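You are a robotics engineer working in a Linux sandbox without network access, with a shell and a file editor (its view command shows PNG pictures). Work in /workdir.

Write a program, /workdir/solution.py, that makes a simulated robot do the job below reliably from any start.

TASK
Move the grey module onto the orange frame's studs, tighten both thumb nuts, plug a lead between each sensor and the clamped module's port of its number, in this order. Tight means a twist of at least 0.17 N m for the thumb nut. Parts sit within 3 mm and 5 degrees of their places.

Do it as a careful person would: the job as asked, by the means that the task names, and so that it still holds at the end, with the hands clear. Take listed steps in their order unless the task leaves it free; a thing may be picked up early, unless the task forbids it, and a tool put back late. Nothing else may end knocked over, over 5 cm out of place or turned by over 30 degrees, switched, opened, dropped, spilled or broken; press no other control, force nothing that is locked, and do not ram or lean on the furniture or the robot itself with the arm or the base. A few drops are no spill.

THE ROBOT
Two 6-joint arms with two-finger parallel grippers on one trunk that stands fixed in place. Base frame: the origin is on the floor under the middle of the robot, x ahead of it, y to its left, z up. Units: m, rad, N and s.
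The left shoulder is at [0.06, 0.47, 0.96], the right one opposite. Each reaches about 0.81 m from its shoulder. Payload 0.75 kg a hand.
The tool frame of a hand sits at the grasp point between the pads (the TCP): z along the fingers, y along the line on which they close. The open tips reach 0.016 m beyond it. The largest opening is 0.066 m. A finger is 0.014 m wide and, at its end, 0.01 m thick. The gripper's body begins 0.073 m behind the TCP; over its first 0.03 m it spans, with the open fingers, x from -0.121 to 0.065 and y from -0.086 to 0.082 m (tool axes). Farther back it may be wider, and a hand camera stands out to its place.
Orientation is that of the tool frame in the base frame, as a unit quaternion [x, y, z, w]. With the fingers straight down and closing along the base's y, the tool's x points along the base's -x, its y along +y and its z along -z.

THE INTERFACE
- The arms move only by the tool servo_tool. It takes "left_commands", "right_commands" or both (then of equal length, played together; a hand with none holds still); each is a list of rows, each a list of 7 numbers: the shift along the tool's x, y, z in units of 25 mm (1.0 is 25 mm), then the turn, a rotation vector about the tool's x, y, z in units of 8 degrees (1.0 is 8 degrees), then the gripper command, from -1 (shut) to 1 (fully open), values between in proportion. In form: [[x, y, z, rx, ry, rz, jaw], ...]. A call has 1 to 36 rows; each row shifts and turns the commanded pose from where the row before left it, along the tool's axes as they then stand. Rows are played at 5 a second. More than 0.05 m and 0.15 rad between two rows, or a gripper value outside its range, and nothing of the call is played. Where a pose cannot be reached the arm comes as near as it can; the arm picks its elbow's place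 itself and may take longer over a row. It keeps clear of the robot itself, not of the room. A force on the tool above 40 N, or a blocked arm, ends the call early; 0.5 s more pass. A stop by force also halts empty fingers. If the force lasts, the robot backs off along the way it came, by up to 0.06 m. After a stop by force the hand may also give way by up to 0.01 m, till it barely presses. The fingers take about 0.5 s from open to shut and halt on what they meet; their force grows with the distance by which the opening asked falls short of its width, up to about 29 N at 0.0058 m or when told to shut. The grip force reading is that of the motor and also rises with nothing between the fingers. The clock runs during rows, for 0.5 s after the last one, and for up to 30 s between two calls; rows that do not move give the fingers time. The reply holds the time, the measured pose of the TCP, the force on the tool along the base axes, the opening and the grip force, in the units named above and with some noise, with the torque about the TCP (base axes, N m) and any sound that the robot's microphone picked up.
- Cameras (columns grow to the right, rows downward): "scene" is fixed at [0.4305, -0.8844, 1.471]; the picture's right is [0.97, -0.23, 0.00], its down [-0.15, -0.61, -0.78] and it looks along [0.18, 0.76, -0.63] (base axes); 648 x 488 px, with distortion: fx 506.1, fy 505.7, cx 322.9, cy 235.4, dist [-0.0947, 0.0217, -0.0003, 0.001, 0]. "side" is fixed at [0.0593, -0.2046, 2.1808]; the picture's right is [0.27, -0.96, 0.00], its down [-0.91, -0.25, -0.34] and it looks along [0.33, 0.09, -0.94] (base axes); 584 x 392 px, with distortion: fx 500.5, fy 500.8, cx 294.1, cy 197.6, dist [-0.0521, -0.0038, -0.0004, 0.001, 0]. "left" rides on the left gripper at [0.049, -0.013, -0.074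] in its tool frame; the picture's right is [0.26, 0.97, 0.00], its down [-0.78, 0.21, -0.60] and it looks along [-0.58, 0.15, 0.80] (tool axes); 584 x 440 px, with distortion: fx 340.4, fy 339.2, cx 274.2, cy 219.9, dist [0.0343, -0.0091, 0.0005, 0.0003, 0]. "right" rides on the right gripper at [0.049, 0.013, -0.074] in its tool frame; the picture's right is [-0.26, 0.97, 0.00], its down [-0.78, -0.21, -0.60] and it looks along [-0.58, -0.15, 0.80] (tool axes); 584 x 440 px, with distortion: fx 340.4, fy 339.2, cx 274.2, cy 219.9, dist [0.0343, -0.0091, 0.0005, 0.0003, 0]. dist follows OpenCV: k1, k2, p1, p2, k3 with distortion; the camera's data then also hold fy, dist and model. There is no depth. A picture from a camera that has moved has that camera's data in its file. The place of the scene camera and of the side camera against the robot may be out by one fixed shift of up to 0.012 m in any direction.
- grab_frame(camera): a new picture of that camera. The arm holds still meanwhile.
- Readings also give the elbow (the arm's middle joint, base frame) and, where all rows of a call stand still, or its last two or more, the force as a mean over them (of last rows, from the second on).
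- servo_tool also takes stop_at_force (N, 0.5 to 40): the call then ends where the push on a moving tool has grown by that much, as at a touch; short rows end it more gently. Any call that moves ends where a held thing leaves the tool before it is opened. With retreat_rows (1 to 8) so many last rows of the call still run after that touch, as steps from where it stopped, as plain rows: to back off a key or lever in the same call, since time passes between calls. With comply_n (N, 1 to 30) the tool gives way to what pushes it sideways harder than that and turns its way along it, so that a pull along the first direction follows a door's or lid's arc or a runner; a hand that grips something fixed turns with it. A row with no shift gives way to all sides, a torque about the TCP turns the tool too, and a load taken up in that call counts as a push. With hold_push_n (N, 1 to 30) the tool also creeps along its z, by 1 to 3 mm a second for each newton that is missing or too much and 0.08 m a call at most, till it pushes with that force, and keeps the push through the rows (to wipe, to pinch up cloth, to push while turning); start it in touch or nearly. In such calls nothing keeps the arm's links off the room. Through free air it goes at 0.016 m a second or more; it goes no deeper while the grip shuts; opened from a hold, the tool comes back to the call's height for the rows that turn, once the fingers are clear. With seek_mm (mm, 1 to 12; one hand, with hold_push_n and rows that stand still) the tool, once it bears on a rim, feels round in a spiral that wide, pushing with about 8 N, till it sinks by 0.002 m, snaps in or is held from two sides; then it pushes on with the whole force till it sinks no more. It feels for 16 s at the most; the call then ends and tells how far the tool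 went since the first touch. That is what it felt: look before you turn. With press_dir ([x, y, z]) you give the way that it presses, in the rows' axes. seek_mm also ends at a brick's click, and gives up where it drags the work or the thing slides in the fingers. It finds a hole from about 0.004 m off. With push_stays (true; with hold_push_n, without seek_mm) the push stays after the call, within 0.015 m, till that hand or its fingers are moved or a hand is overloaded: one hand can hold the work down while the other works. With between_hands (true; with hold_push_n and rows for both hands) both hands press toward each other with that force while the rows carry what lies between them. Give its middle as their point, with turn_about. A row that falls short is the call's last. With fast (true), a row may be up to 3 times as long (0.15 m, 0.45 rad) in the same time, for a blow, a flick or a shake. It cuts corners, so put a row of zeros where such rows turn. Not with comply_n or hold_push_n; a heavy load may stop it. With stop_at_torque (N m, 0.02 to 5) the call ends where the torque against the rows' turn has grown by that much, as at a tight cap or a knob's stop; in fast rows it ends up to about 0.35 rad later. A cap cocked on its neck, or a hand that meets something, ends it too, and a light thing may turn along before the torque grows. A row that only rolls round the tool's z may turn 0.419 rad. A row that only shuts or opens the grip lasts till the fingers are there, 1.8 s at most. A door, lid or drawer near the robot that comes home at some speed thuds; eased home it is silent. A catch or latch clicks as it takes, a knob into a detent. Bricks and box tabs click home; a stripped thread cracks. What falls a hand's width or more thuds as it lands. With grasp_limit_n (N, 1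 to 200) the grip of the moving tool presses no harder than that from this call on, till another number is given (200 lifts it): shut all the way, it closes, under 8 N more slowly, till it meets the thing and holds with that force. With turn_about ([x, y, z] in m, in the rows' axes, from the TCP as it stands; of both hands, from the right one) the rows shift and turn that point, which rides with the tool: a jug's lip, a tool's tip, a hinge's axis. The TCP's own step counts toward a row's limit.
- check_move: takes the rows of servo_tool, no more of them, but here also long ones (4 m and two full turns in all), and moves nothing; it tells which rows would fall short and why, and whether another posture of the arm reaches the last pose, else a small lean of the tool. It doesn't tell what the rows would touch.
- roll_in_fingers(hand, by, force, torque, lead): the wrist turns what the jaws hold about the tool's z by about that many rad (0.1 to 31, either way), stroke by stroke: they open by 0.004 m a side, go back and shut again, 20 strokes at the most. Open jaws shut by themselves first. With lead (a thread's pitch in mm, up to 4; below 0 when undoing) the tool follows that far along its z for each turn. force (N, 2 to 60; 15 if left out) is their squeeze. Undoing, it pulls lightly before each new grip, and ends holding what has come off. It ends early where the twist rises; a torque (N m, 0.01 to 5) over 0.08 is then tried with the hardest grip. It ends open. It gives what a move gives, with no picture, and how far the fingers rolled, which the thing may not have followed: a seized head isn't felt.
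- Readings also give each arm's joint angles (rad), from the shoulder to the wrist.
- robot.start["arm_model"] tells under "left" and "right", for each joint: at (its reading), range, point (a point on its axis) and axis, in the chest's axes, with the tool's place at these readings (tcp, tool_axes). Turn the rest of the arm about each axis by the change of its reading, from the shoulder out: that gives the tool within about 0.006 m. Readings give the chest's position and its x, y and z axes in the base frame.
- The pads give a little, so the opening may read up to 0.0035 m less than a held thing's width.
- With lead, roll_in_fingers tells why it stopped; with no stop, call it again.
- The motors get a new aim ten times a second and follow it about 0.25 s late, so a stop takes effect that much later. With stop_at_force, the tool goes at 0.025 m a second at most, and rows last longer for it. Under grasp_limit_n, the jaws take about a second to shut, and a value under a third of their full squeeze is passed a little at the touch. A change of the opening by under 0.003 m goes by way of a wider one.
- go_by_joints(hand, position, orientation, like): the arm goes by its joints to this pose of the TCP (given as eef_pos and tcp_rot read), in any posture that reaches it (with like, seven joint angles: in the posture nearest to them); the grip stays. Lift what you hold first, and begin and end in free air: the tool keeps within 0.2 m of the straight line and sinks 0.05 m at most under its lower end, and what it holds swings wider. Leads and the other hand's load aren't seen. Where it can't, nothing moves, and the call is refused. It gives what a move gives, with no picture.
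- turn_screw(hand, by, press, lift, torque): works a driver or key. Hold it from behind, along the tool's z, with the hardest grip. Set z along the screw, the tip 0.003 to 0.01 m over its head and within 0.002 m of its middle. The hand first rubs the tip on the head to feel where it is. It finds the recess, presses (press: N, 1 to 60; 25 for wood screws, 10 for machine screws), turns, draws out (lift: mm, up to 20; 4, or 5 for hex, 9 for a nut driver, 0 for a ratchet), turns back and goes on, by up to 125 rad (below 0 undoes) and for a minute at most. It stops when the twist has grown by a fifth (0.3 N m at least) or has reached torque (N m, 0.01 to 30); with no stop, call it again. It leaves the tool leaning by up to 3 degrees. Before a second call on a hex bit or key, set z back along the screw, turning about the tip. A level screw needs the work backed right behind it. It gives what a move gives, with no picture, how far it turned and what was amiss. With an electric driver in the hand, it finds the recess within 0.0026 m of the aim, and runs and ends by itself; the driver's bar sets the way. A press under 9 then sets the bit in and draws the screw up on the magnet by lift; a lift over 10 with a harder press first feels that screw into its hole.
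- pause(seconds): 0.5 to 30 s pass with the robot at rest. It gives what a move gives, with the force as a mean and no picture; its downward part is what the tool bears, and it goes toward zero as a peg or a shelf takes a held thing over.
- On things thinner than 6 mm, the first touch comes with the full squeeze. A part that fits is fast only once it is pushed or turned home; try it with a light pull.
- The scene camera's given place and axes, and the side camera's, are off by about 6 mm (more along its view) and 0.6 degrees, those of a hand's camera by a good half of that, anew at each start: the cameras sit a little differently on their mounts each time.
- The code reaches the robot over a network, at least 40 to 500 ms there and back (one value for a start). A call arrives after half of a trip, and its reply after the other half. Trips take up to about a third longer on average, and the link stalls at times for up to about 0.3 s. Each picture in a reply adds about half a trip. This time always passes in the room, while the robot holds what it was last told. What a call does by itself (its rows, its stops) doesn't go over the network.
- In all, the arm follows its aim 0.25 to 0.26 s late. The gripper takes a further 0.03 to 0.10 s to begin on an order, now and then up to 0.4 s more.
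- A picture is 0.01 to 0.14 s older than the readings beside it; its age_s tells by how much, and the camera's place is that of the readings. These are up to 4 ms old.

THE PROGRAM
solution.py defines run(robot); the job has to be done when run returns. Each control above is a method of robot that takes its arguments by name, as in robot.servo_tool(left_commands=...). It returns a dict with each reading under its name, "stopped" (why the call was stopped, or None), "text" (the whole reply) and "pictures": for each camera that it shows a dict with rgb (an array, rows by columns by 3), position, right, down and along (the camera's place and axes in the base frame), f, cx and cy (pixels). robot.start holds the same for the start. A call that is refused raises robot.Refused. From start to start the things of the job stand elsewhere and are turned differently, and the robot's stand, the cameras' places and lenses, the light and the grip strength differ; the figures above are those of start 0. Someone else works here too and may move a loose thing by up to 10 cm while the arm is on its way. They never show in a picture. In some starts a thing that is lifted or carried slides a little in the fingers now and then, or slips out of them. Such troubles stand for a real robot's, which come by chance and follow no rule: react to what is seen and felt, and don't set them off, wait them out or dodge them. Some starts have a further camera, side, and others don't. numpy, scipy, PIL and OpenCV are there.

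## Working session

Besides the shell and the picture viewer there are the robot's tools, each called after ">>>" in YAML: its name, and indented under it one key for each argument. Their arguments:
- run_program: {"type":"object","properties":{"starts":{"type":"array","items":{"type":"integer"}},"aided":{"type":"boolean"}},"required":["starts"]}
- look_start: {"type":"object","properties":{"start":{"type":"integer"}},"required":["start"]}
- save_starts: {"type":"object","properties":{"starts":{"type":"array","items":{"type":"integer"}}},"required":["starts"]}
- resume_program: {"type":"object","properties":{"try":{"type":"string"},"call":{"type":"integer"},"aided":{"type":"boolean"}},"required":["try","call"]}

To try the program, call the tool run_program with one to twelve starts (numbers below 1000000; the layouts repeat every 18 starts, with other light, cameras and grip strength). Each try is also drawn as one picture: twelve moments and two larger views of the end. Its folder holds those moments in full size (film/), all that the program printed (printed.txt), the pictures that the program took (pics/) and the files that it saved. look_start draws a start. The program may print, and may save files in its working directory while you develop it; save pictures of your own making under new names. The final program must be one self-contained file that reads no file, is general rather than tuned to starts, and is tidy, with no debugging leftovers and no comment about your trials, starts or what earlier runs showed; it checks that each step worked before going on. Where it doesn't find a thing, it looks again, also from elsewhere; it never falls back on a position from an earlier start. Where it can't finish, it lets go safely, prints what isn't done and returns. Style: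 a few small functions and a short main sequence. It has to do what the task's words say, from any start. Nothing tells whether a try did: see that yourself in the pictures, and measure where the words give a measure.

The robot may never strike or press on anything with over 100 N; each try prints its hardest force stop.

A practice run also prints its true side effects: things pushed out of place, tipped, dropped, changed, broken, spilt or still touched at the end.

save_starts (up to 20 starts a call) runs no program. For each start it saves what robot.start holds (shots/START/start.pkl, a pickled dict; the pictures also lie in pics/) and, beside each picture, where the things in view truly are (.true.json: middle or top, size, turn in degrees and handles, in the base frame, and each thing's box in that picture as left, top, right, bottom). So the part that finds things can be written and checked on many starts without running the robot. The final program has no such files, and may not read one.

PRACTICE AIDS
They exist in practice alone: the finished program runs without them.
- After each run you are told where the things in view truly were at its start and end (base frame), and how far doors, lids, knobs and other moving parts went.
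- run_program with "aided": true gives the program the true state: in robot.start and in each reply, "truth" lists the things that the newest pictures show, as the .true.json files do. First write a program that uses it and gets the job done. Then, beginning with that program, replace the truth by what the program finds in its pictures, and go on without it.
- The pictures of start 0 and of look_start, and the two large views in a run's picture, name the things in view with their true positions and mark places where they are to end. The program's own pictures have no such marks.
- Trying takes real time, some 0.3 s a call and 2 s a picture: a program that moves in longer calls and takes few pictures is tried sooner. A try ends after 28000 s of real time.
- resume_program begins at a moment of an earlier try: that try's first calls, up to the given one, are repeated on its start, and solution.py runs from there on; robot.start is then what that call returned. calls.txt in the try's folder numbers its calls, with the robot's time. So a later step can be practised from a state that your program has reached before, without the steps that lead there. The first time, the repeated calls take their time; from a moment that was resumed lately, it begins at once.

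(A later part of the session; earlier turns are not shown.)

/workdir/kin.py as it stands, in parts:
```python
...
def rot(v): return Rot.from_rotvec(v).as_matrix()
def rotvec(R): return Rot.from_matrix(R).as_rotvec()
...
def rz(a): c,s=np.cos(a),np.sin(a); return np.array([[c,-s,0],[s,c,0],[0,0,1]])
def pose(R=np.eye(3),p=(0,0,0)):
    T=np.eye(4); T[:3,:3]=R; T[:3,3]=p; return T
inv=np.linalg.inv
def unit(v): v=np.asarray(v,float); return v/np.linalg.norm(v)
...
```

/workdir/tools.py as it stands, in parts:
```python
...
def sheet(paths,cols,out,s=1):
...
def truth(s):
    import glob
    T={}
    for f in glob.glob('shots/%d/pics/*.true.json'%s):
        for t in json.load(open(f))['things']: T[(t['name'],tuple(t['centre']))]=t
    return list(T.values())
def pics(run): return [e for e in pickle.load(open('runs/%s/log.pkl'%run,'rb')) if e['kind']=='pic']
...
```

View /workdir/v/b.png

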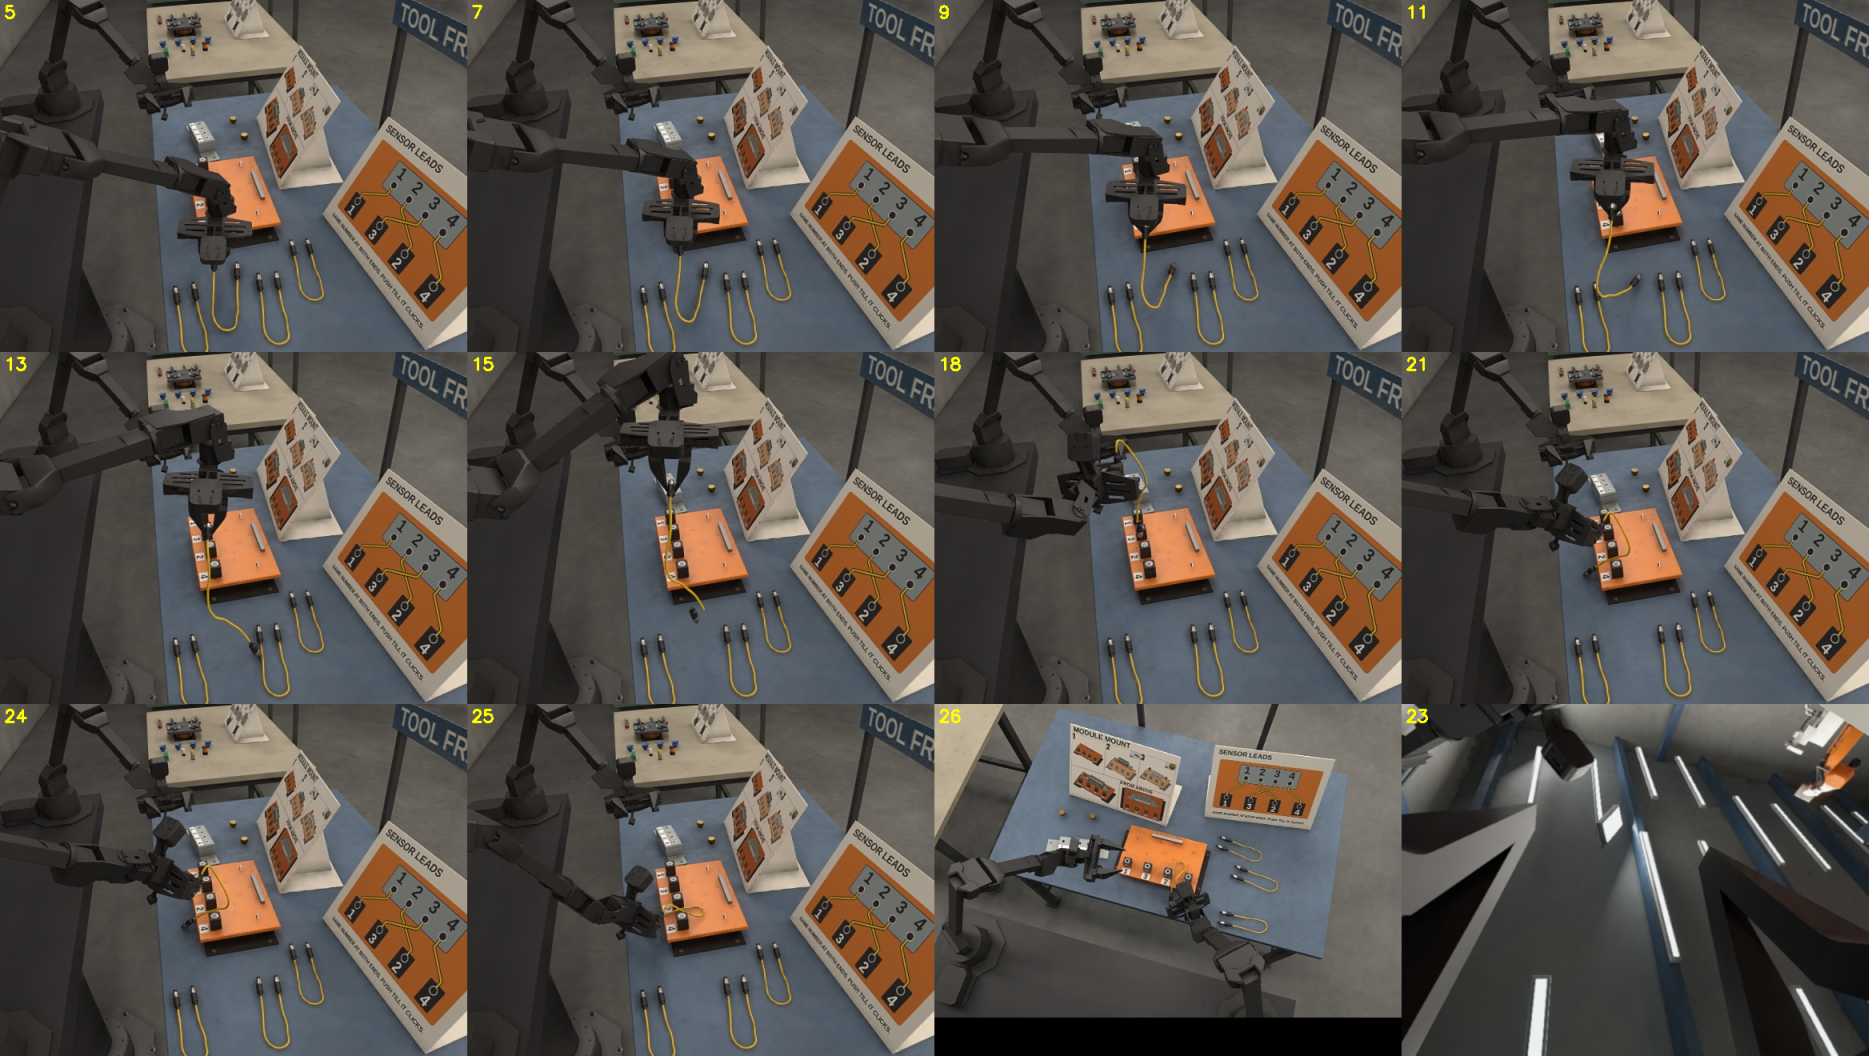

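```bash
cd /workdir
python3 -c "
from tools import *
P=pics('004_start5'); Q=pics('004_start11')
def c(e,b,s): return cv2.resize(e['pic']['rgb'][b[1]:b[3],b[0]:b[2],::-1],None,fx=s,fy=s,interpolation=cv2.INTER_CUBIC)
sheet([c(P[24],(10,0,310,200),3),c(P[23],(90,0,390,200),3),c(P[10],(50,0,350,200),3),c(P[27],(150,10,350,143),4.5),c(P[3],(60,20,360,220),3),c(P[12],(150,0,450,200),3)],2,'v/b.png',1)
"
```

```text
(no output)
```

View /workdir/v/b.png

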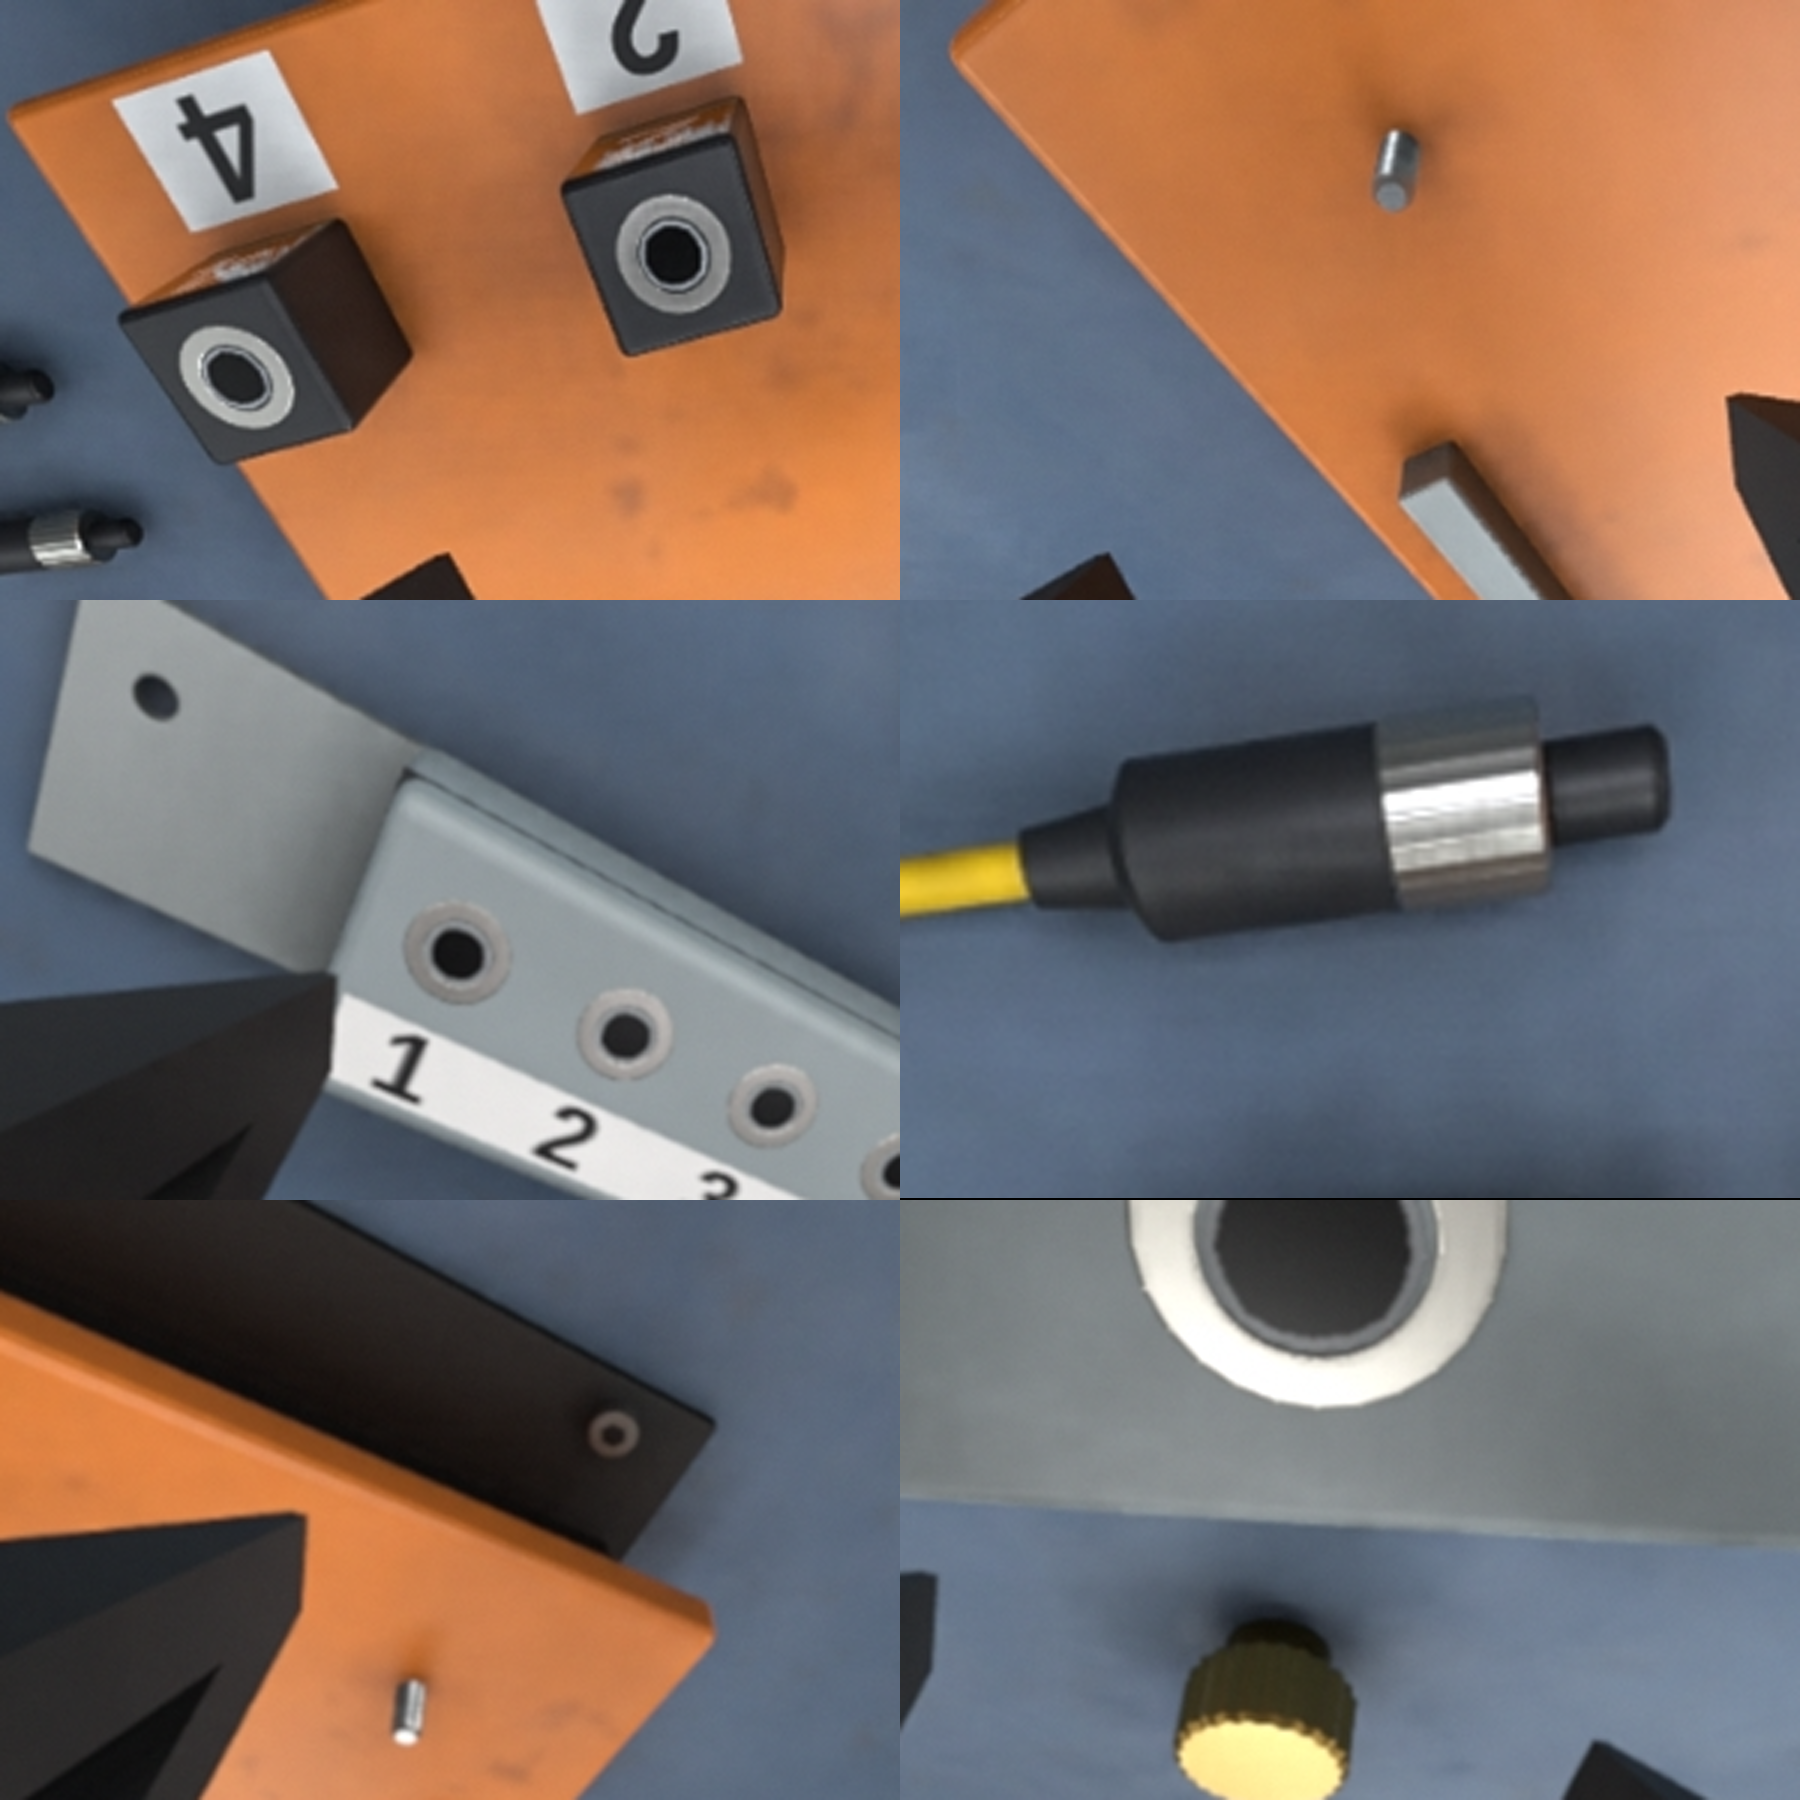

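```bash
cd /workdir; cat > vis.py <<'E'
import cv2, numpy as np
from kin import *
X,Y,Z=np.eye(3)
LIGHT,WARM,ANY=0,1,2
def apply(T,P): return np.asarray(P)@T[:3,:3].T+T[:3,3]
class View:
    def __init__(s,p):
        s.p=p; s.rgb=p['rgb']; s.h,s.w=s.rgb.shape[:2]
        s.T=pose(Rot.from_matrix(np.array([p['right'],p['down'],p['along']]).T).as_matrix(),p['position'])
        s.f=np.array([p['f'],p.get('fy',p['f'])]); s.c=np.array([p['cx'],p['cy']]); s.k=np.array(p.get('dist',np.zeros(5)),float)
        im=s.rgb.astype(np.float32); g=im.mean(2); ref=max(np.percentile(g,90),40)
        s.ch=np.dstack([g/ref,(im[...,0]-im[...,2])/ref*.7])
        s.free=np.ones((s.h,s.w),np.uint8)
    def pix(s,P):
        z=np.maximum(P[...,2:],1e-3); m=np.clip(P[...,:2]/z,-2,2); x,y=m[...,0],m[...,1]; r=np.minimum(x*x+y*y,1.5)
        k1,k2,p1,p2=s.k[:4]; d=1+k1*r+k2*r*r
        return np.stack([x*d+2*p1*x*y+p2*(r+2*x*x),y*d+p1*(r+2*y*y)+2*p2*x*y],-1)*s.f+s.c
    def rays(s,uv):
        K=np.array([[s.f[0],0,s.c[0]],[0,s.f[1],s.c[1]],[0,0,1]])
        m=cv2.undistortPoints(np.asarray(uv,float).reshape(-1,1,2),K,s.k).reshape(-1,2)
        return np.c_[m,np.ones(len(m))]
def pack(P,t,out,ch,sign):
    """rows: point, tangent, outward, channel, sign of (inside - outside)"""
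    n=len(P); return np.c_[P,np.broadcast_to(t,(n,3)),np.broadcast_to(out,(n,3)),np.full(n,ch),np.full(n,sign)]
def seg(a,b,out,ch,sign,step=.005):
    a,b=np.asarray(a,float),np.asarray(b,float); n=max(2,int(np.linalg.norm(b-a)/step+.5)) if step<1 else int(step)
    return pack(a+np.outer((np.arange(n)+.5)/n*.9+.05,b-a),unit(b-a),out,ch,sign)
def circle(c,r,ch,sign,n=20):
    a=np.arange(n)*2*np.pi/n; o=np.c_[np.cos(a),np.sin(a),0*a]
    return pack(np.asarray(c)+r*o,np.cross(Z,o),o,ch,sign)
def rect(c,hx,hy,ch,sign,nx=4,ny=4):
    c=np.asarray(c,float)
    return np.vstack([seg(c+s*hx*X-hy*Y,c+s*hx*X+hy*Y,s*X,ch,sign,ny) for s in(1,-1)]+[seg(c+s*hy*Y-hx*X,c+s*hy*Y+hx*X,s*Y,ch,sign,nx) for s in(1,-1)])
def outline(lo,hi,eye,ch,sign,n=(5,5,5),bevel=0.,foot=True):
    lo,hi=np.array(lo,float),np.array(hi,float); E=[np.zeros((0,11))]
    for a in range(3):
        b,c=(a+1)%3,(a+2)%3
        for sb in(-1,1):
            for sc in(-1,1):
                p=lo.copy(); p[b]=(hi if sb>0 else lo)[b]; p[c]=(hi if sc>0 else lo)[c]
                d=eye-p; fb,fc=d[b]*sb,d[c]*sc
                if fb*fc>=0 or (not foot and a!=2 and p[2]==lo[2]): continue
                o=np.zeros(3); o[b],o[c]=sb*abs(fc),sc*abs(fb); o=unit(o)
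                p[b]-=sb*bevel; p[c]-=sc*bevel; p+=o*bevel
                q=p.copy(); q[a]=hi[a]; E.append(seg(p,q,o,ch,sign,n[a]))
    return np.vstack(E)
def flanks(c,r0,r1,z0,z1,eye,ch,sign,n=4):
    c=np.array([c[0],c[1],0]); d=eye-c; a=np.arctan2(d[1],d[0]); b=np.arccos(min(1,r0/max(np.hypot(d[0],d[1]),1e-6)))
    return np.vstack([seg(c+o*r0+z0*Z,c+o*r1+z1*Z,o,ch,sign,n) for o in (rz(a+b)[:,0],rz(a-b)[:,0])])
def rim(c,r,eye,ch,sign,near,n=16):
    E=circle(c,r,ch,sign,n); d=np.einsum('ij,ij->i',E[:,6:9],eye-E[:,:3])
    return E[(d>0)==near]
def hidden(P,eye,boxes,gap=.0015):
    h=np.zeros(len(P),bool); d=eye-P; L=np.linalg.norm(d,axis=1); d=d/L[:,None]; d[np.abs(d)<1e-9]=1e-9
    for lo,hi in boxes:
        a,b=(np.array(lo)+gap-P)/d,(np.array(hi)-gap-P)/d
        t0,t1=np.minimum(a,b).max(1),np.maximum(a,b).min(1)
        h|=(t0<t1)&(t1>0)&(t0<L)
    return h
def search(v,C,E,reach):
    """C: model->camera. returns indices, points in camera, pixel, normal, offset, strength"""
    P=apply(C,E[:,:3]); u=v.pix(P)
    t=v.pix(P+E[:,3:6]@C[:3,:3].T*1e-3)-u; t/=np.linalg.norm(t,axis=1,keepdims=True)+1e-9
    n=np.c_[-t[:,1],t[:,0]]; n*=np.sign(((v.pix(P+E[:,6:9]@C[:3,:3].T*1e-3)-u)*n).sum(1)+1e-12)[:,None]
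    ok=(P[:,2]>.02)&(u>3).all(1)&(u<[v.w-4,v.h-4]).all(1)
    ok[ok]=v.free[u[ok,1].astype(int),u[ok,0].astype(int)]>0
    i=np.flatnonzero(ok); P,u,t,n=P[i],u[i],t[i],n[i]
    if not len(i): return i,P,u,n,np.zeros(0),np.zeros(0)
    R=int(np.ceil(reach))+2; d=np.arange(-R,R+1.)
    S=0
    for s in(-1.2,0,1.2):
        g=(u[:,None]+d[None,:,None]*n[:,None]+s*t[:,None]).astype(np.float32)
        S=S+cv2.remap(v.ch,g[...,0],g[...,1],cv2.INTER_LINEAR,borderMode=cv2.BORDER_REPLICATE)/3
    F=cv2.remap(v.free,g[...,0],g[...,1],cv2.INTER_NEAREST)[:,1:-1]>0
    G=S[:,:-2]-S[:,2:]; ch=E[i,9].astype(int); sg=E[i,10][:,None]
    g1=np.take_along_axis(G,np.minimum(ch,1)[:,None,None],2)[...,0]
    g=np.where(ch[:,None]==ANY,np.linalg.norm(G,axis=2),np.where(sg==0,np.abs(g1),g1*sg))*F
    peak=(g[:,1:-1]>=g[:,:-2])&(g[:,1:-1]>g[:,2:])
    sc=np.sqrt(np.maximum(g[:,1:-1],0))*peak*np.exp(-.5*(d[2:-2]/(.8*reach))**2)
    k=sc.argmax(1)+1; r=np.arange(len(i)); a,b,c=g[r,k-1],g[r,k],g[r,k+1]
    off=d[k+1]+np.clip(.5*(a-c)/np.minimum(a-2*b+c,-1e-6),-.6,.6)
    return i,P,u,n,off,np.where(sc.max(1)>0,np.clip((b-.025)/.08,0,1),0)
def jac(v,C,P,n):
    """d(offset)/d(shift, turn of the model about its origin, in camera axes)"""
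    g=np.c_[n*v.f,-(n*v.f*P[:,:2]).sum(1)/P[:,2]]/P[:,2:]
    return np.c_[g,np.cross(P-C[:3,3],g)]
def nudge(C,x): return pose(rot(x[3:])@C[:3,:3],C[:3,3]+x[:3])
def gap(A,B): return np.r_[A[:3,3]-B[:3,3],rotvec(A[:3,:3]@B[:3,:3].T)]
def fit(v,model,C0,cov,reaches=(12,8,5,3,2,2),C=None):
    W0=inv(cov); C=C0 if C is None else C
    for reach in reaches:
        E=model(inv(C)[:3,3]); i,P,u,n,off,w=search(v,C,E,reach)
        J=jac(v,C,P,n); x=np.zeros(6); s=max(reach/3,.6)
        for _ in range(4):
            e=off-J@x; ww=w/(1+(e/s)**2)**2/(s*s*4)
            H=(J.T*ww)@J; x=np.linalg.solve(H+W0,(J.T*ww)@off-W0@gap(C,C0))
        C=nudge(C,x)
    good=(np.abs(e)<1.)*w
    return C,H,good.sum(),len(i)
def draw(v,C,E,im=None,s=2):
    im=cv2.resize(v.rgb[...,::-1],None,fx=s,fy=s,interpolation=cv2.INTER_CUBIC) if im is None else im
    i,P,u,n,off,w=search(v,C,E,2)
    for p,o,ww in zip(u,off,w):
        cv2.circle(im,tuple(np.int32(((p+.5)*s-.5)*8)),10,(0,255,0) if abs(o)<1 and ww>.3 else (255,0,255),-1,cv2.LINE_AA,3)
    return im
E
cat > geo_frame.py <<'E'
from tools import *; from vis import *
G=dict(hx=.1,hy=.15,th=.01,sx=-.053,sp=.075,shx=.016,shy=.014,sh=.034,rx=-.053,ro=.0085,ri=.0045,lx=-.086,lhx=.012,lhy=.013,bx=.079,bhx=.005,bhy=.06,bh=.012,tx=.054,ty=.105,tr=.003,tz=.015)
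def frame(eye,g=G,only=False):
    o=type('g',(),g); ys=o.sp*np.array([1.5,.5,-.5,-1.5])
    boxes=[((o.sx-o.shx,y-o.shy,0),(o.sx+o.shx,y+o.shy,o.sh)) for y in ys]+[((o.bx-o.bhx,-o.bhy,0),(o.bx+o.bhx,o.bhy,o.bh))]
    E=[outline((-o.hx,-o.hy,-o.th),(o.hx,o.hy,0),eye,WARM,1,(25,36,2),.0015)]
    for b,y in zip(boxes,ys):
        E+=[outline(*b,eye,LIGHT,-1,(4,4,4),.001),rect((o.lx,y,0),o.lhx,o.lhy,WARM,-1)]
        if not only: E+=[circle((o.rx,y,o.sh),o.ro,LIGHT,1,16)]
    E+=[outline(*boxes[4],eye,WARM,-1,(2,14,2))]
    if not only:
      for y in(o.ty,-o.ty):
        E+=[flanks((o.tx,y),o.tr,o.tr,0,o.tz,eye,WARM,-1),rim((o.tx,y,o.tz),o.tr*.85,eye,WARM,-1,False,8)]
    E=np.vstack(E)
    return E,boxes
def fmodel(eye,g=G,only=False):
    E,b=frame(eye,g,only); return E[~hidden(E[:,:3],eye,b)]
def orange(v):
    im=v.rgb.astype(np.float32); return ((im[...,0]>1.45*im[...,2]+12)&(im[...,0]>1.15*im[...,1])&(im[...,0]>90)).astype(np.float32)
def finger_mask(P,cam):
    a=np.array([e['pic']['rgb'].max(2) for e in P if e['cam']==cam and e['jaw']==1])
    m=(np.percentile(a,80,axis=0)<80).astype(np.uint8); m[:100]=0
    m=cv2.morphologyEx(m,cv2.MORPH_OPEN,np.ones((5,5)))
    return 1-cv2.dilate(m,np.ones((9,9)))
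def coarse(v,C,g=G):
    best=None; O=orange(v)*2-1; O[v.free==0]=0; O=cv2.resize(O,None,fx=.25,fy=.25,interpolation=cv2.INTER_AREA)
    for roll in np.radians([-6,-3,0,3,6]):
      for zoom in(.94,1,1.06):
        D=pose(rz(roll))@C; D[2,3]+=(zoom-1)*np.linalg.norm(C[:3,3]); k=20
        M=np.zeros((O.shape[0]+2*k,O.shape[1]+2*k),np.float32)
        def fill(lo,hi,val):
            c=np.array([[x,y,z] for x in(lo[0],hi[0]) for y in(lo[1],hi[1]) for z in(lo[2],hi[2])])
            cv2.fillConvexPoly(M,cv2.convexHull(np.int32((v.pix(apply(D,c))/4+k)*16)),val,8,4)
        fill((-.1,-.15,-.01),(.1,.15,0),1)
        for b in frame(np.array([0,0,1.]),g)[1]: fill(*b,0)
        S=cv2.matchTemplate(M,O,cv2.TM_CCORR); _,s,_,(a,b)=cv2.minMaxLoc(S)
        if best is None or s>best[0]: best=(s,pose(rot([(b-k)*4/v.f[1],-(a-k)*4/v.f[0],0]))@D)
    return best[1]
FR={4:(.436,.003),5:(.408,-.058),11:(.45,.052)}
COV=np.diag([.03]*3+[.1]*3)**2
def views():
    V=[]
    for s in FR:
        P=pics('004_start%d'%s); masks={c:finger_mask(P,c) for c in('left','right')}
        for i in (0,1,2,3,4,5,20,21,22,23,24,25):
            v=View(P[i]['pic']); v.free=masks[P[i]['cam']]; v.e=P[i]; v.id=(s,i)
            v.C=coarse(v,inv(v.T)@pose(p=(*FR[s],.786))); V.append(v)
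    return V
if __name__=='__main__':
    V=views(); ims=[]
    for v in V:
        v.C,H,n,N=fit(v,lambda e:fmodel(e,G,True),v.C,COV,(20,14,10,7,5,4))
        if v.id in[(5,1),(5,21),(11,24),(4,5),(4,0),(11,23)]: ims.append(draw(v,v.C,fmodel(inv(v.C)[:3,3]),s=1.1))
    sheet(ims,3,'v/b.png')
E
python3 geo_frame.py
```

```text
(no output)
```

View /workdir/v/b.png

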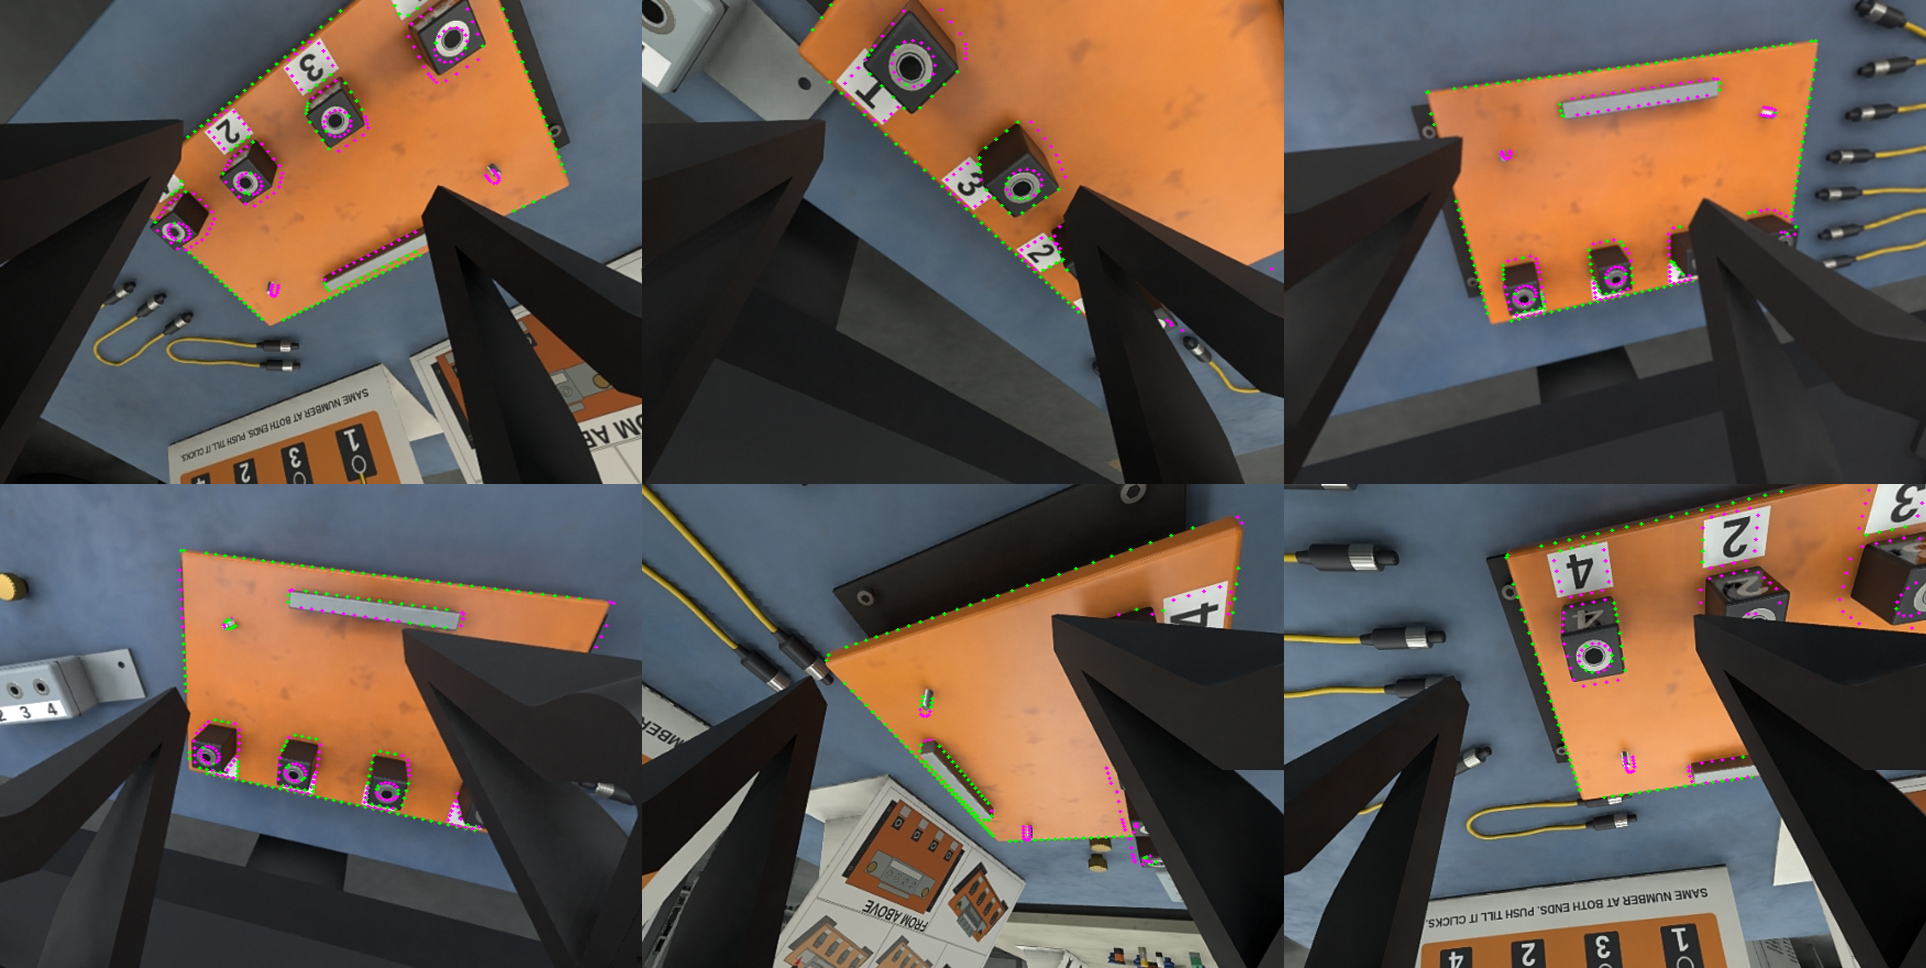

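```bash
cd /workdir; cat > ba.py <<'E'
from vis import *
def refine(V,build,G,free,reaches,cov):
    """build(eye,g)->(E,visible)"""
    G=dict(G)
    for reach in reaches:
        A=np.eye(len(free))*1e3; b=np.zeros(len(free)); st=[]
        for v in V:
            v.C,H,n,N=fit(v,lambda e:(lambda E,m:E[m])(*build(e,G)),v.C,cov,(reach,max(2,reach*.7)))
            eye=inv(v.C)[:3,3]; E,m=build(eye,G); i,P,u,nn,off,w=search(v,v.C,E[m],reach); idx=np.flatnonzero(m)[i]
            if len(i)<30: continue
            Jp=jac(v,v.C,P,nn); Jg=[]
            for k in free:
                g=dict(G); g[k]+=1e-5; E2,_=build(eye,g)
                Jg.append(((v.pix(apply(v.C,E2[idx,:3]))-u)*nn).sum(1)/1e-5 if len(E2)==len(E) else 0*off)
            Jg=np.array(Jg).T; s=max(reach/2.5,.6); ww=w/(1+(off/s)**2)**2
            Hpp=(Jp.T*ww)@Jp+inv(cov); Hgp=(Jg.T*ww)@Jp
            A+=(Jg.T*ww)@Jg-Hgp@np.linalg.solve(Hpp,Hgp.T); b+=(Jg.T*ww)@off-Hgp@np.linalg.solve(Hpp,(Jp.T*ww)@off)
            st.append((n/N,np.median(np.abs(off[w>.3]))))
        d=np.linalg.solve(A,b)
        for k,x in zip(free,d): G[k]+=x
    print('inlier, median',np.round(np.mean(st,0),3),{k:round(float(G[k])*1000,2) for k in G})
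    return G
E
cat > t1.py <<'E'
from geo_frame import *; from ba import *
V=views(); G.update(sx=-.055,shx=.015,sh=.032,rx=-.055,lhy=.015,lhx=.0125,lx=-.085,tz=.013)
for v in V: v.C,H,n,N=fit(v,lambda e:fmodel(e,G,True),v.C,COV,(20,14,10,7,5,4))
def build(e,g):
    E,b=frame(e,g); return E,~hidden(E[:,:3],e,b)
free=[k for k in G if k not in('hy','ri')]
G=refine(V,build,G,free,(7,7,6,6,5,5,4,4),COV)
G=refine(V,build,G,free,(3,3,3,2,2,2,2,2),COV)
ims=[draw(v,v.C,fmodel(inv(v.C)[:3,3],G),s=1.1) for v in V if v.id in[(5,1),(5,21),(11,24),(4,5),(4,0),(11,23)]]
sheet(ims,3,'v/b.png')
np.set_printoptions(precision=1,suppress=True)
for v in V:
    v.C,H,n,N=fit(v,lambda e:fmodel(e,G),v.C,COV,(3,2,2))
    h=v.e['h']; T=tcp(h,v.e['r']); Ctrue=pose(p=(*FR[v.id[0]],.786))@inv(v.C); Tt=Ctrue@inv(v.T)@T
    g=gap(Tt,T); print(v.id,h,int(n),N,'tcp err',g[:3]*1000,np.degrees(g[3:]),'sd',np.sqrt(np.diag(inv(H)))[3:]*57)
E
time python3 t1.py
```

```text
inlier, median [0.961 0.133] {'hx': 99.63, 'hy': 150.0, 'th': 10.87, 'sx': -56.37, 'sp': 76.19, 'shx': 13.69, 'shy': 13.71, 'sh': 35.79, 'rx': -56.32, 'ro': 8.78, 'ri': 4.5, 'lx': -85.35, 'lhx': 11.06, 'lhy': 15.24, 'bx': 77.1, 'bhx': 5.54, 'bhy': 59.71, 'bh': 11.58, 'tx': 50.88, 'ty': 108.2, 'tr': 2.87, 'tz': 12.3}
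inlier, median [0.961 0.119] {'hx': 99.72, 'hy': 150.0, 'th': 11.69, 'sx': -56.3, 'sp': 76.22, 'shx': 13.68, 'shy': 13.7, 'sh': 35.86, 'rx': -56.2, 'ro': 8.78, 'ri': 4.5, 'lx': -85.28, 'lhx': 11.1, 'lhy': 15.24, 'bx': 77.22, 'bhx': 5.53, 'bhy': 59.73, 'bh': 11.65, 'tx': 51.01, 'ty': 108.24, 'tr': 2.88, 'tz': 12.22}
(4, 0) left 324 327 tcp err [-15.9   0.7   5.4] [-2.7  2.7  0.2] sd [0.1 0.1 0.1]
(4, 1) left 274 277 tcp err [-18.7   6.8   6.2] [-3.1  1.5  0.1] sd [0.2 0.2 0.1]
(4, 2) left 74 78 tcp err [-12.6   3.    5.8] [-3.3  2.1  0.8] sd [0.5 0.4 0.2]
(4, 3) left 163 168 tcp err [-13.4   2.    7. ] [-2.7  1.3  2.1] sd [0.1 0.1 0.1]
(4, 4) left 225 256 tcp err [-13.4   2.8   5.4] [-2.9  2.6  1.2] sd [0.1 0.1 0.1]
(4, 5) left 161 165 tcp err [-20.5   2.2   5.1] [-2.9  1.9  1.2] sd [0.2 0.2 0.1]
(4, 20) right 296 298 tcp err [-14.5   3.9   6. ] [ 0.9 -0.4 -1.3] sd [0.1 0.1 0.1]
(4, 21) right 280 286 tcp err [-16.3   5.    7.3] [ 1.2 -0.3 -1.3] sd [0.2 0.2 0.1]
(4, 22) right 65 65 tcp err [-15.7   3.2   6. ] [ 0.8 -0.6 -1.3] sd [0.6 0.5 0.2]
(4, 23) right 176 177 tcp err [-14.7   2.7   6.5] [ 0.9 -0.5 -1.3] sd [0.1 0.1 0.1]
(4, 24) right 219 253 tcp err [-15.5   3.3   5.7] [ 0.8 -0.3 -1.3] sd [0.1 0.1 0.1]
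(4, 25) right 158 165 tcp err [-14.6   5.4   5.5] [ 1.  -0.4 -1.3] sd [0.2 0.2 0.1]
(5, 0) left 241 243 tcp err [ 6.5 -5.5  5.9] [-0.2 -0.7  0.5] sd [0.1 0.1 0.1]
(5, 1) left 283 296 tcp err [ 9.6 -8.9  7.2] [0.1 0.1 0.5] sd [0.2 0.2 0.1]
(5, 2) left 52 54 tcp err [ 6.7 -8.   5.9] [ 0.1 -0.9  0.4] sd [0.8 0.7 0.3]
(5, 3) left 125 131 tcp err [ 7.8 -4.7  6. ] [-0.1 -0.2  0.3] sd [0.2 0.2 0.2]
(5, 4) left 115 117 tcp err [ 5.4 -6.9  5.9] [-0.1 -0.8  0.4] sd [0.2 0.2 0.2]
(5, 5) left 251 267 tcp err [10.6 -7.4  6.4] [ 0.2 -0.1  0.4] sd [0.1 0.1 0.1]
(5, 20) right 228 231 tcp err [ 0.8 -7.6  8.8] [ 0.1 -0.7 -0.9] sd [0.2 0.1 0.1]
(5, 21) right 299 303 tcp err [ 13.3 -10.9   9.4] [-0.2  0.1 -0.9] sd [0.2 0.2 0.1]
(5, 22) right 94 95 tcp err [ 3.4 -2.1  9.3] [-0.3 -0.5 -0.8] sd [0.4 0.3 0.1]
(5, 23) right 125 129 tcp err [  1.5 -11.6   6.9] [ 0.2 -0.2 -0.5] sd [0.1 0.1 0.1]
(5, 24) right 218 222 tcp err [ 2.9 -2.5  8.7] [-0.1 -0.8 -0.7] sd [0.1 0.1 0.1]
(5, 25) right 269 286 tcp err [  9.7 -13.5   9. ] [-0.2 -0.2 -0.7] sd [0.1 0.1 0.1]
(11, 0) left 283 289 tcp err [-0.6  5.1 -0.1] [0.8 0.1 0.2] sd [0.1 0.1 0.1]
(11, 1) left 286 287 tcp err [2.9 2.7 0.1] [0.2 0.3 0.1] sd [0.2 0.2 0.1]
(11, 2) left 71 94 tcp err [ 0.3 -1.3 -2.2] [2.6 0.2 1.6] sd [0.4 0.5 0.1]
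(11, 3) left 147 151 tcp err [ 0.   5.  -0.8] [0.6 0.2 0.2] sd [0.1 0.1 0.1]
(11, 4) left 208 254 tcp err [-0.3  4.1 -0.2] [0.8 0.5 0.2] sd [0.1 0.1 0.1]
(11, 5) left 175 181 tcp err [ 1.3  5.8 -0.3] [0.4 0.  0.1] sd [0.2 0.1 0.1]
(11, 20) right 269 273 tcp err [-6.1 10.4  6.8] [ 1.  -4.   2.9] sd [0.1 0.1 0.1]
(11, 21) right 303 305 tcp err [-4.   5.   8.1] [-1.4 -4.   2.4] sd [0.2 0.1 0.1]
(11, 22) right 40 40 tcp err [-3.5 11.2  6. ] [ 0.2 -4.7  3.6] sd [1.1 0.9 0.7]
(11, 23) right 177 184 tcp err [-7.4  9.3  7.3] [-0.4 -3.8  4.7] sd [0.1 0.2 0.1]
(11, 24) right 182 202 tcp err [-3.5 12.5  6.3] [ 0.7 -4.4  4. ] sd [0.1 0.2 0.1]
(11, 25) right 126 129 tcp err [-4.3  6.5  6.2] [-0.4 -2.9  3.9] sd [0.3 0.2 0.1]
real	2m17.891s
user	2m15.646s
sys	0m0.343s
```

View /workdir/v/b.png

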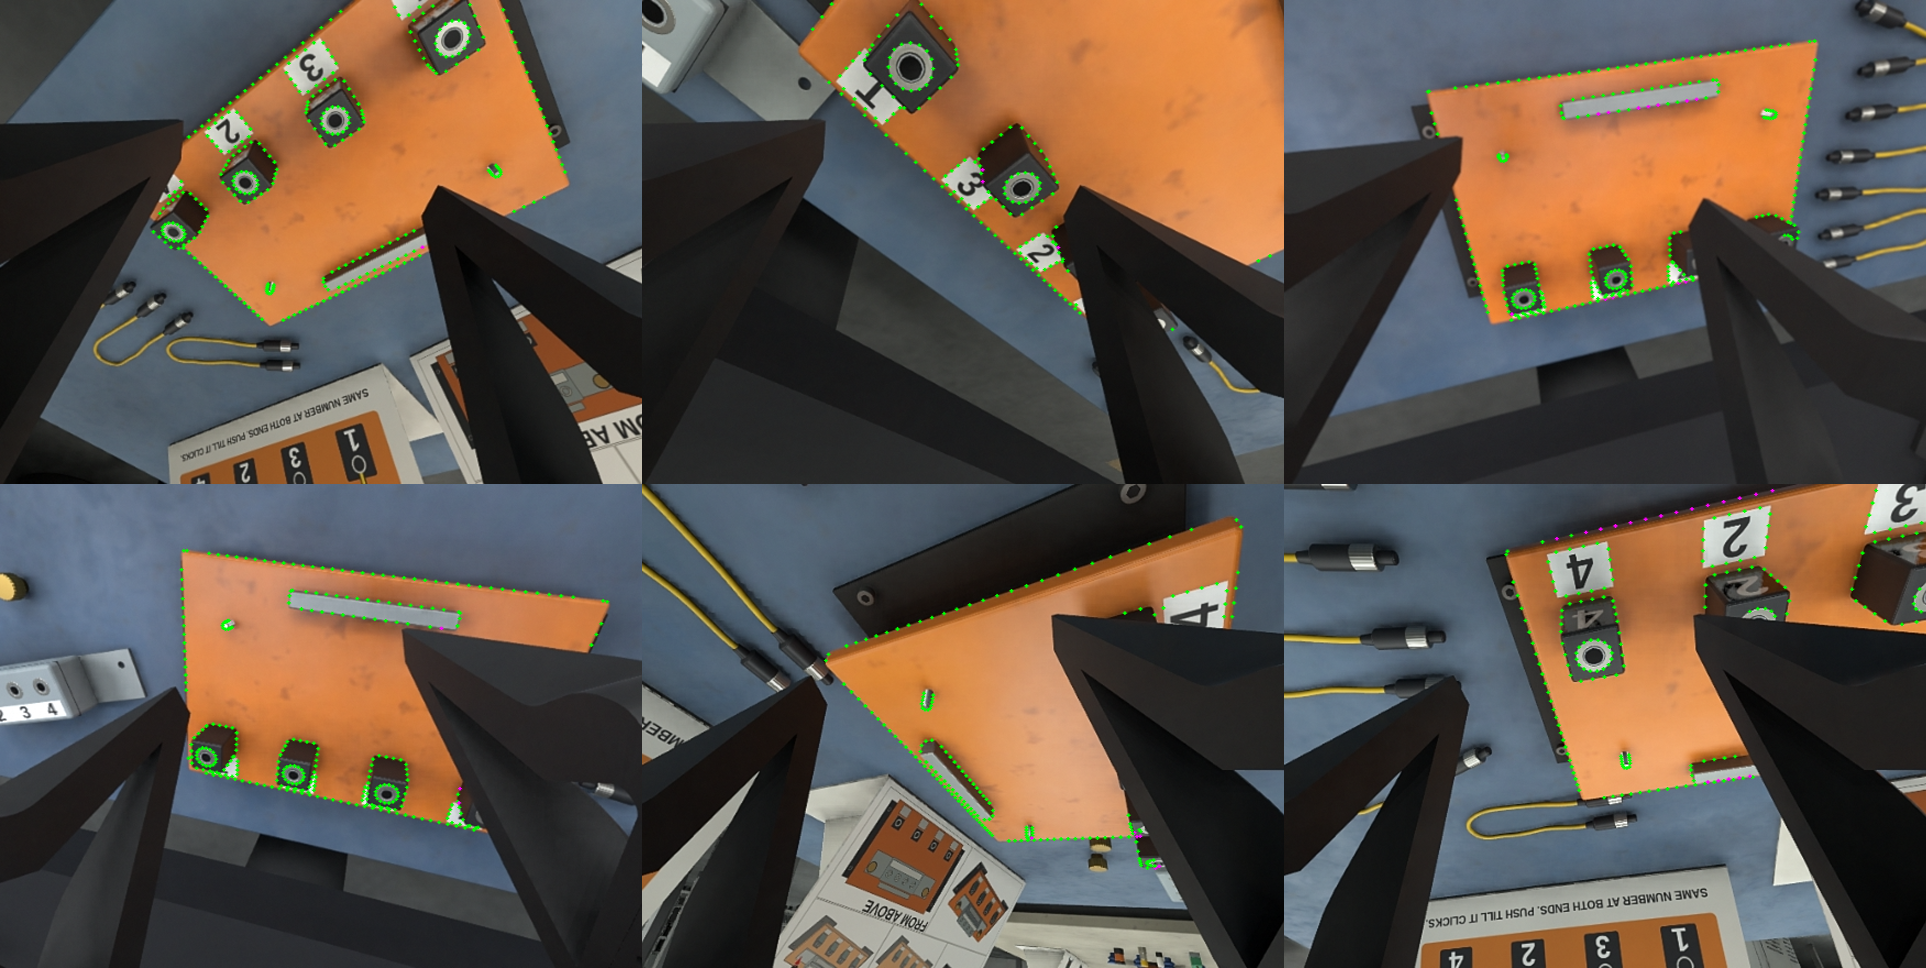

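```bash
cd /workdir
cat > geo_mod.py <<'E'
from geo_frame import *; from ba import *
M=dict(fx=.028,fy=.122,ft=.003,bx0=-.028,bx1=.028,by=.068,h=.046,px=.010,pp=.032,ro=.0085,ri=.0042,l0=-.025,l1=-.006,ly=.064,hx=.010,hy=.108,hr=.0034,pz=.046)
def module(eye,g=M):
    o=type('g',(),g); body=((o.bx0,-o.by,o.ft),(o.bx1,o.by,o.h)); fl=((-o.fx,-o.fy,0),(o.fx,o.fy,o.ft))
    E=[outline(*body,eye,ANY,0,(5,16,5),.003,False)]
    F=rect((0,0,o.ft),o.fx,o.fy,LIGHT,1,8,40); E.append(F[np.abs(F[:,1])>.075])
    E.append(rect(((o.l0+o.l1)/2,0,o.h),(o.l1-o.l0)/2,o.ly,LIGHT,1,3,16))
    for k in(1.5,.5,-.5,-1.5): E+=[circle((o.px,k*o.pp,o.pz),o.ro,ANY,0,16),circle((o.px,k*o.pp,o.pz),o.ri,LIGHT,-1,10)]
    for k in(1,-1): E+=[circle((o.hx,k*o.hy,o.ft),o.hr,LIGHT,-1,10)]
    E=np.vstack(E); return E,~hidden(E[:,:3],eye,[body])
def mmodel(e,g=M): E,m=module(e,g); return E[m]
def mviews():
    V=[]
    for s in FR:
        P=pics('004_start%d'%s); mask=finger_mask(P,'left'); t=[t for t in truth(s) if 'module' in t['name']][0]
        W=pose(rz(np.radians(t['yaw']+90)),(*t['centre'][:2],.74))
        for i in (6,7,8,9,10):
            v=View(P[i]['pic']); v.free=mask; v.e=P[i]; v.id=(s,i); v.W=W
            C=inv(v.T)@W; best=None
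            for a in(-.06,-.03,0,.03,.06):
              for b in(-.06,-.03,0,.03,.06):
                D=pose(rot([a,b,0]))@C; D,H,n,N=fit(v,mmodel,D,np.diag([.02]*3+[.04]*3)**2,(10,7,5,3))
                if best is None or n>best[0]: best=(n,D)
            v.C=best[1]; V.append(v)
    return V
if __name__=='__main__':
    V=mviews(); free=[k for k in M if k not in('fy','ft')]
    M=refine(V,module,M,free,(5,5,4,4,3,3),COV); M=refine(V,module,M,free,(3,2,2,2),COV)
    sheet([draw(v,v.C,mmodel(inv(v.C)[:3,3],M),s=1.6)[:500] for v in V if v.id in[(5,6),(5,10),(11,8),(4,9),(4,7),(11,10)]],2,'v/b.png')
E
time python3 geo_mod.py
```

```text
inlier, median [0.873 0.182] {'fx': 25.84, 'fy': 122.0, 'ft': 3.0, 'bx0': -27.12, 'bx1': 27.95, 'by': 65.7, 'h': 43.35, 'px': 8.31, 'pp': 32.15, 'ro': 8.58, 'ri': 4.34, 'l0': -27.04, 'l1': -6.65, 'ly': 62.58, 'hx': 10.9, 'hy': 107.96, 'hr': 3.35, 'pz': 43.66}
inlier, median [0.874 0.162] {'fx': 25.83, 'fy': 122.0, 'ft': 3.0, 'bx0': -27.26, 'bx1': 27.71, 'by': 65.64, 'h': 43.7, 'px': 8.06, 'pp': 32.11, 'ro': 8.54, 'ri': 4.33, 'l0': -27.31, 'l1': -6.89, 'ly': 62.47, 'hx': 10.9, 'hy': 107.99, 'hr': 3.35, 'pz': 44.0}
real	0m22.517s
user	0m22.316s
sys	0m0.288s
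```

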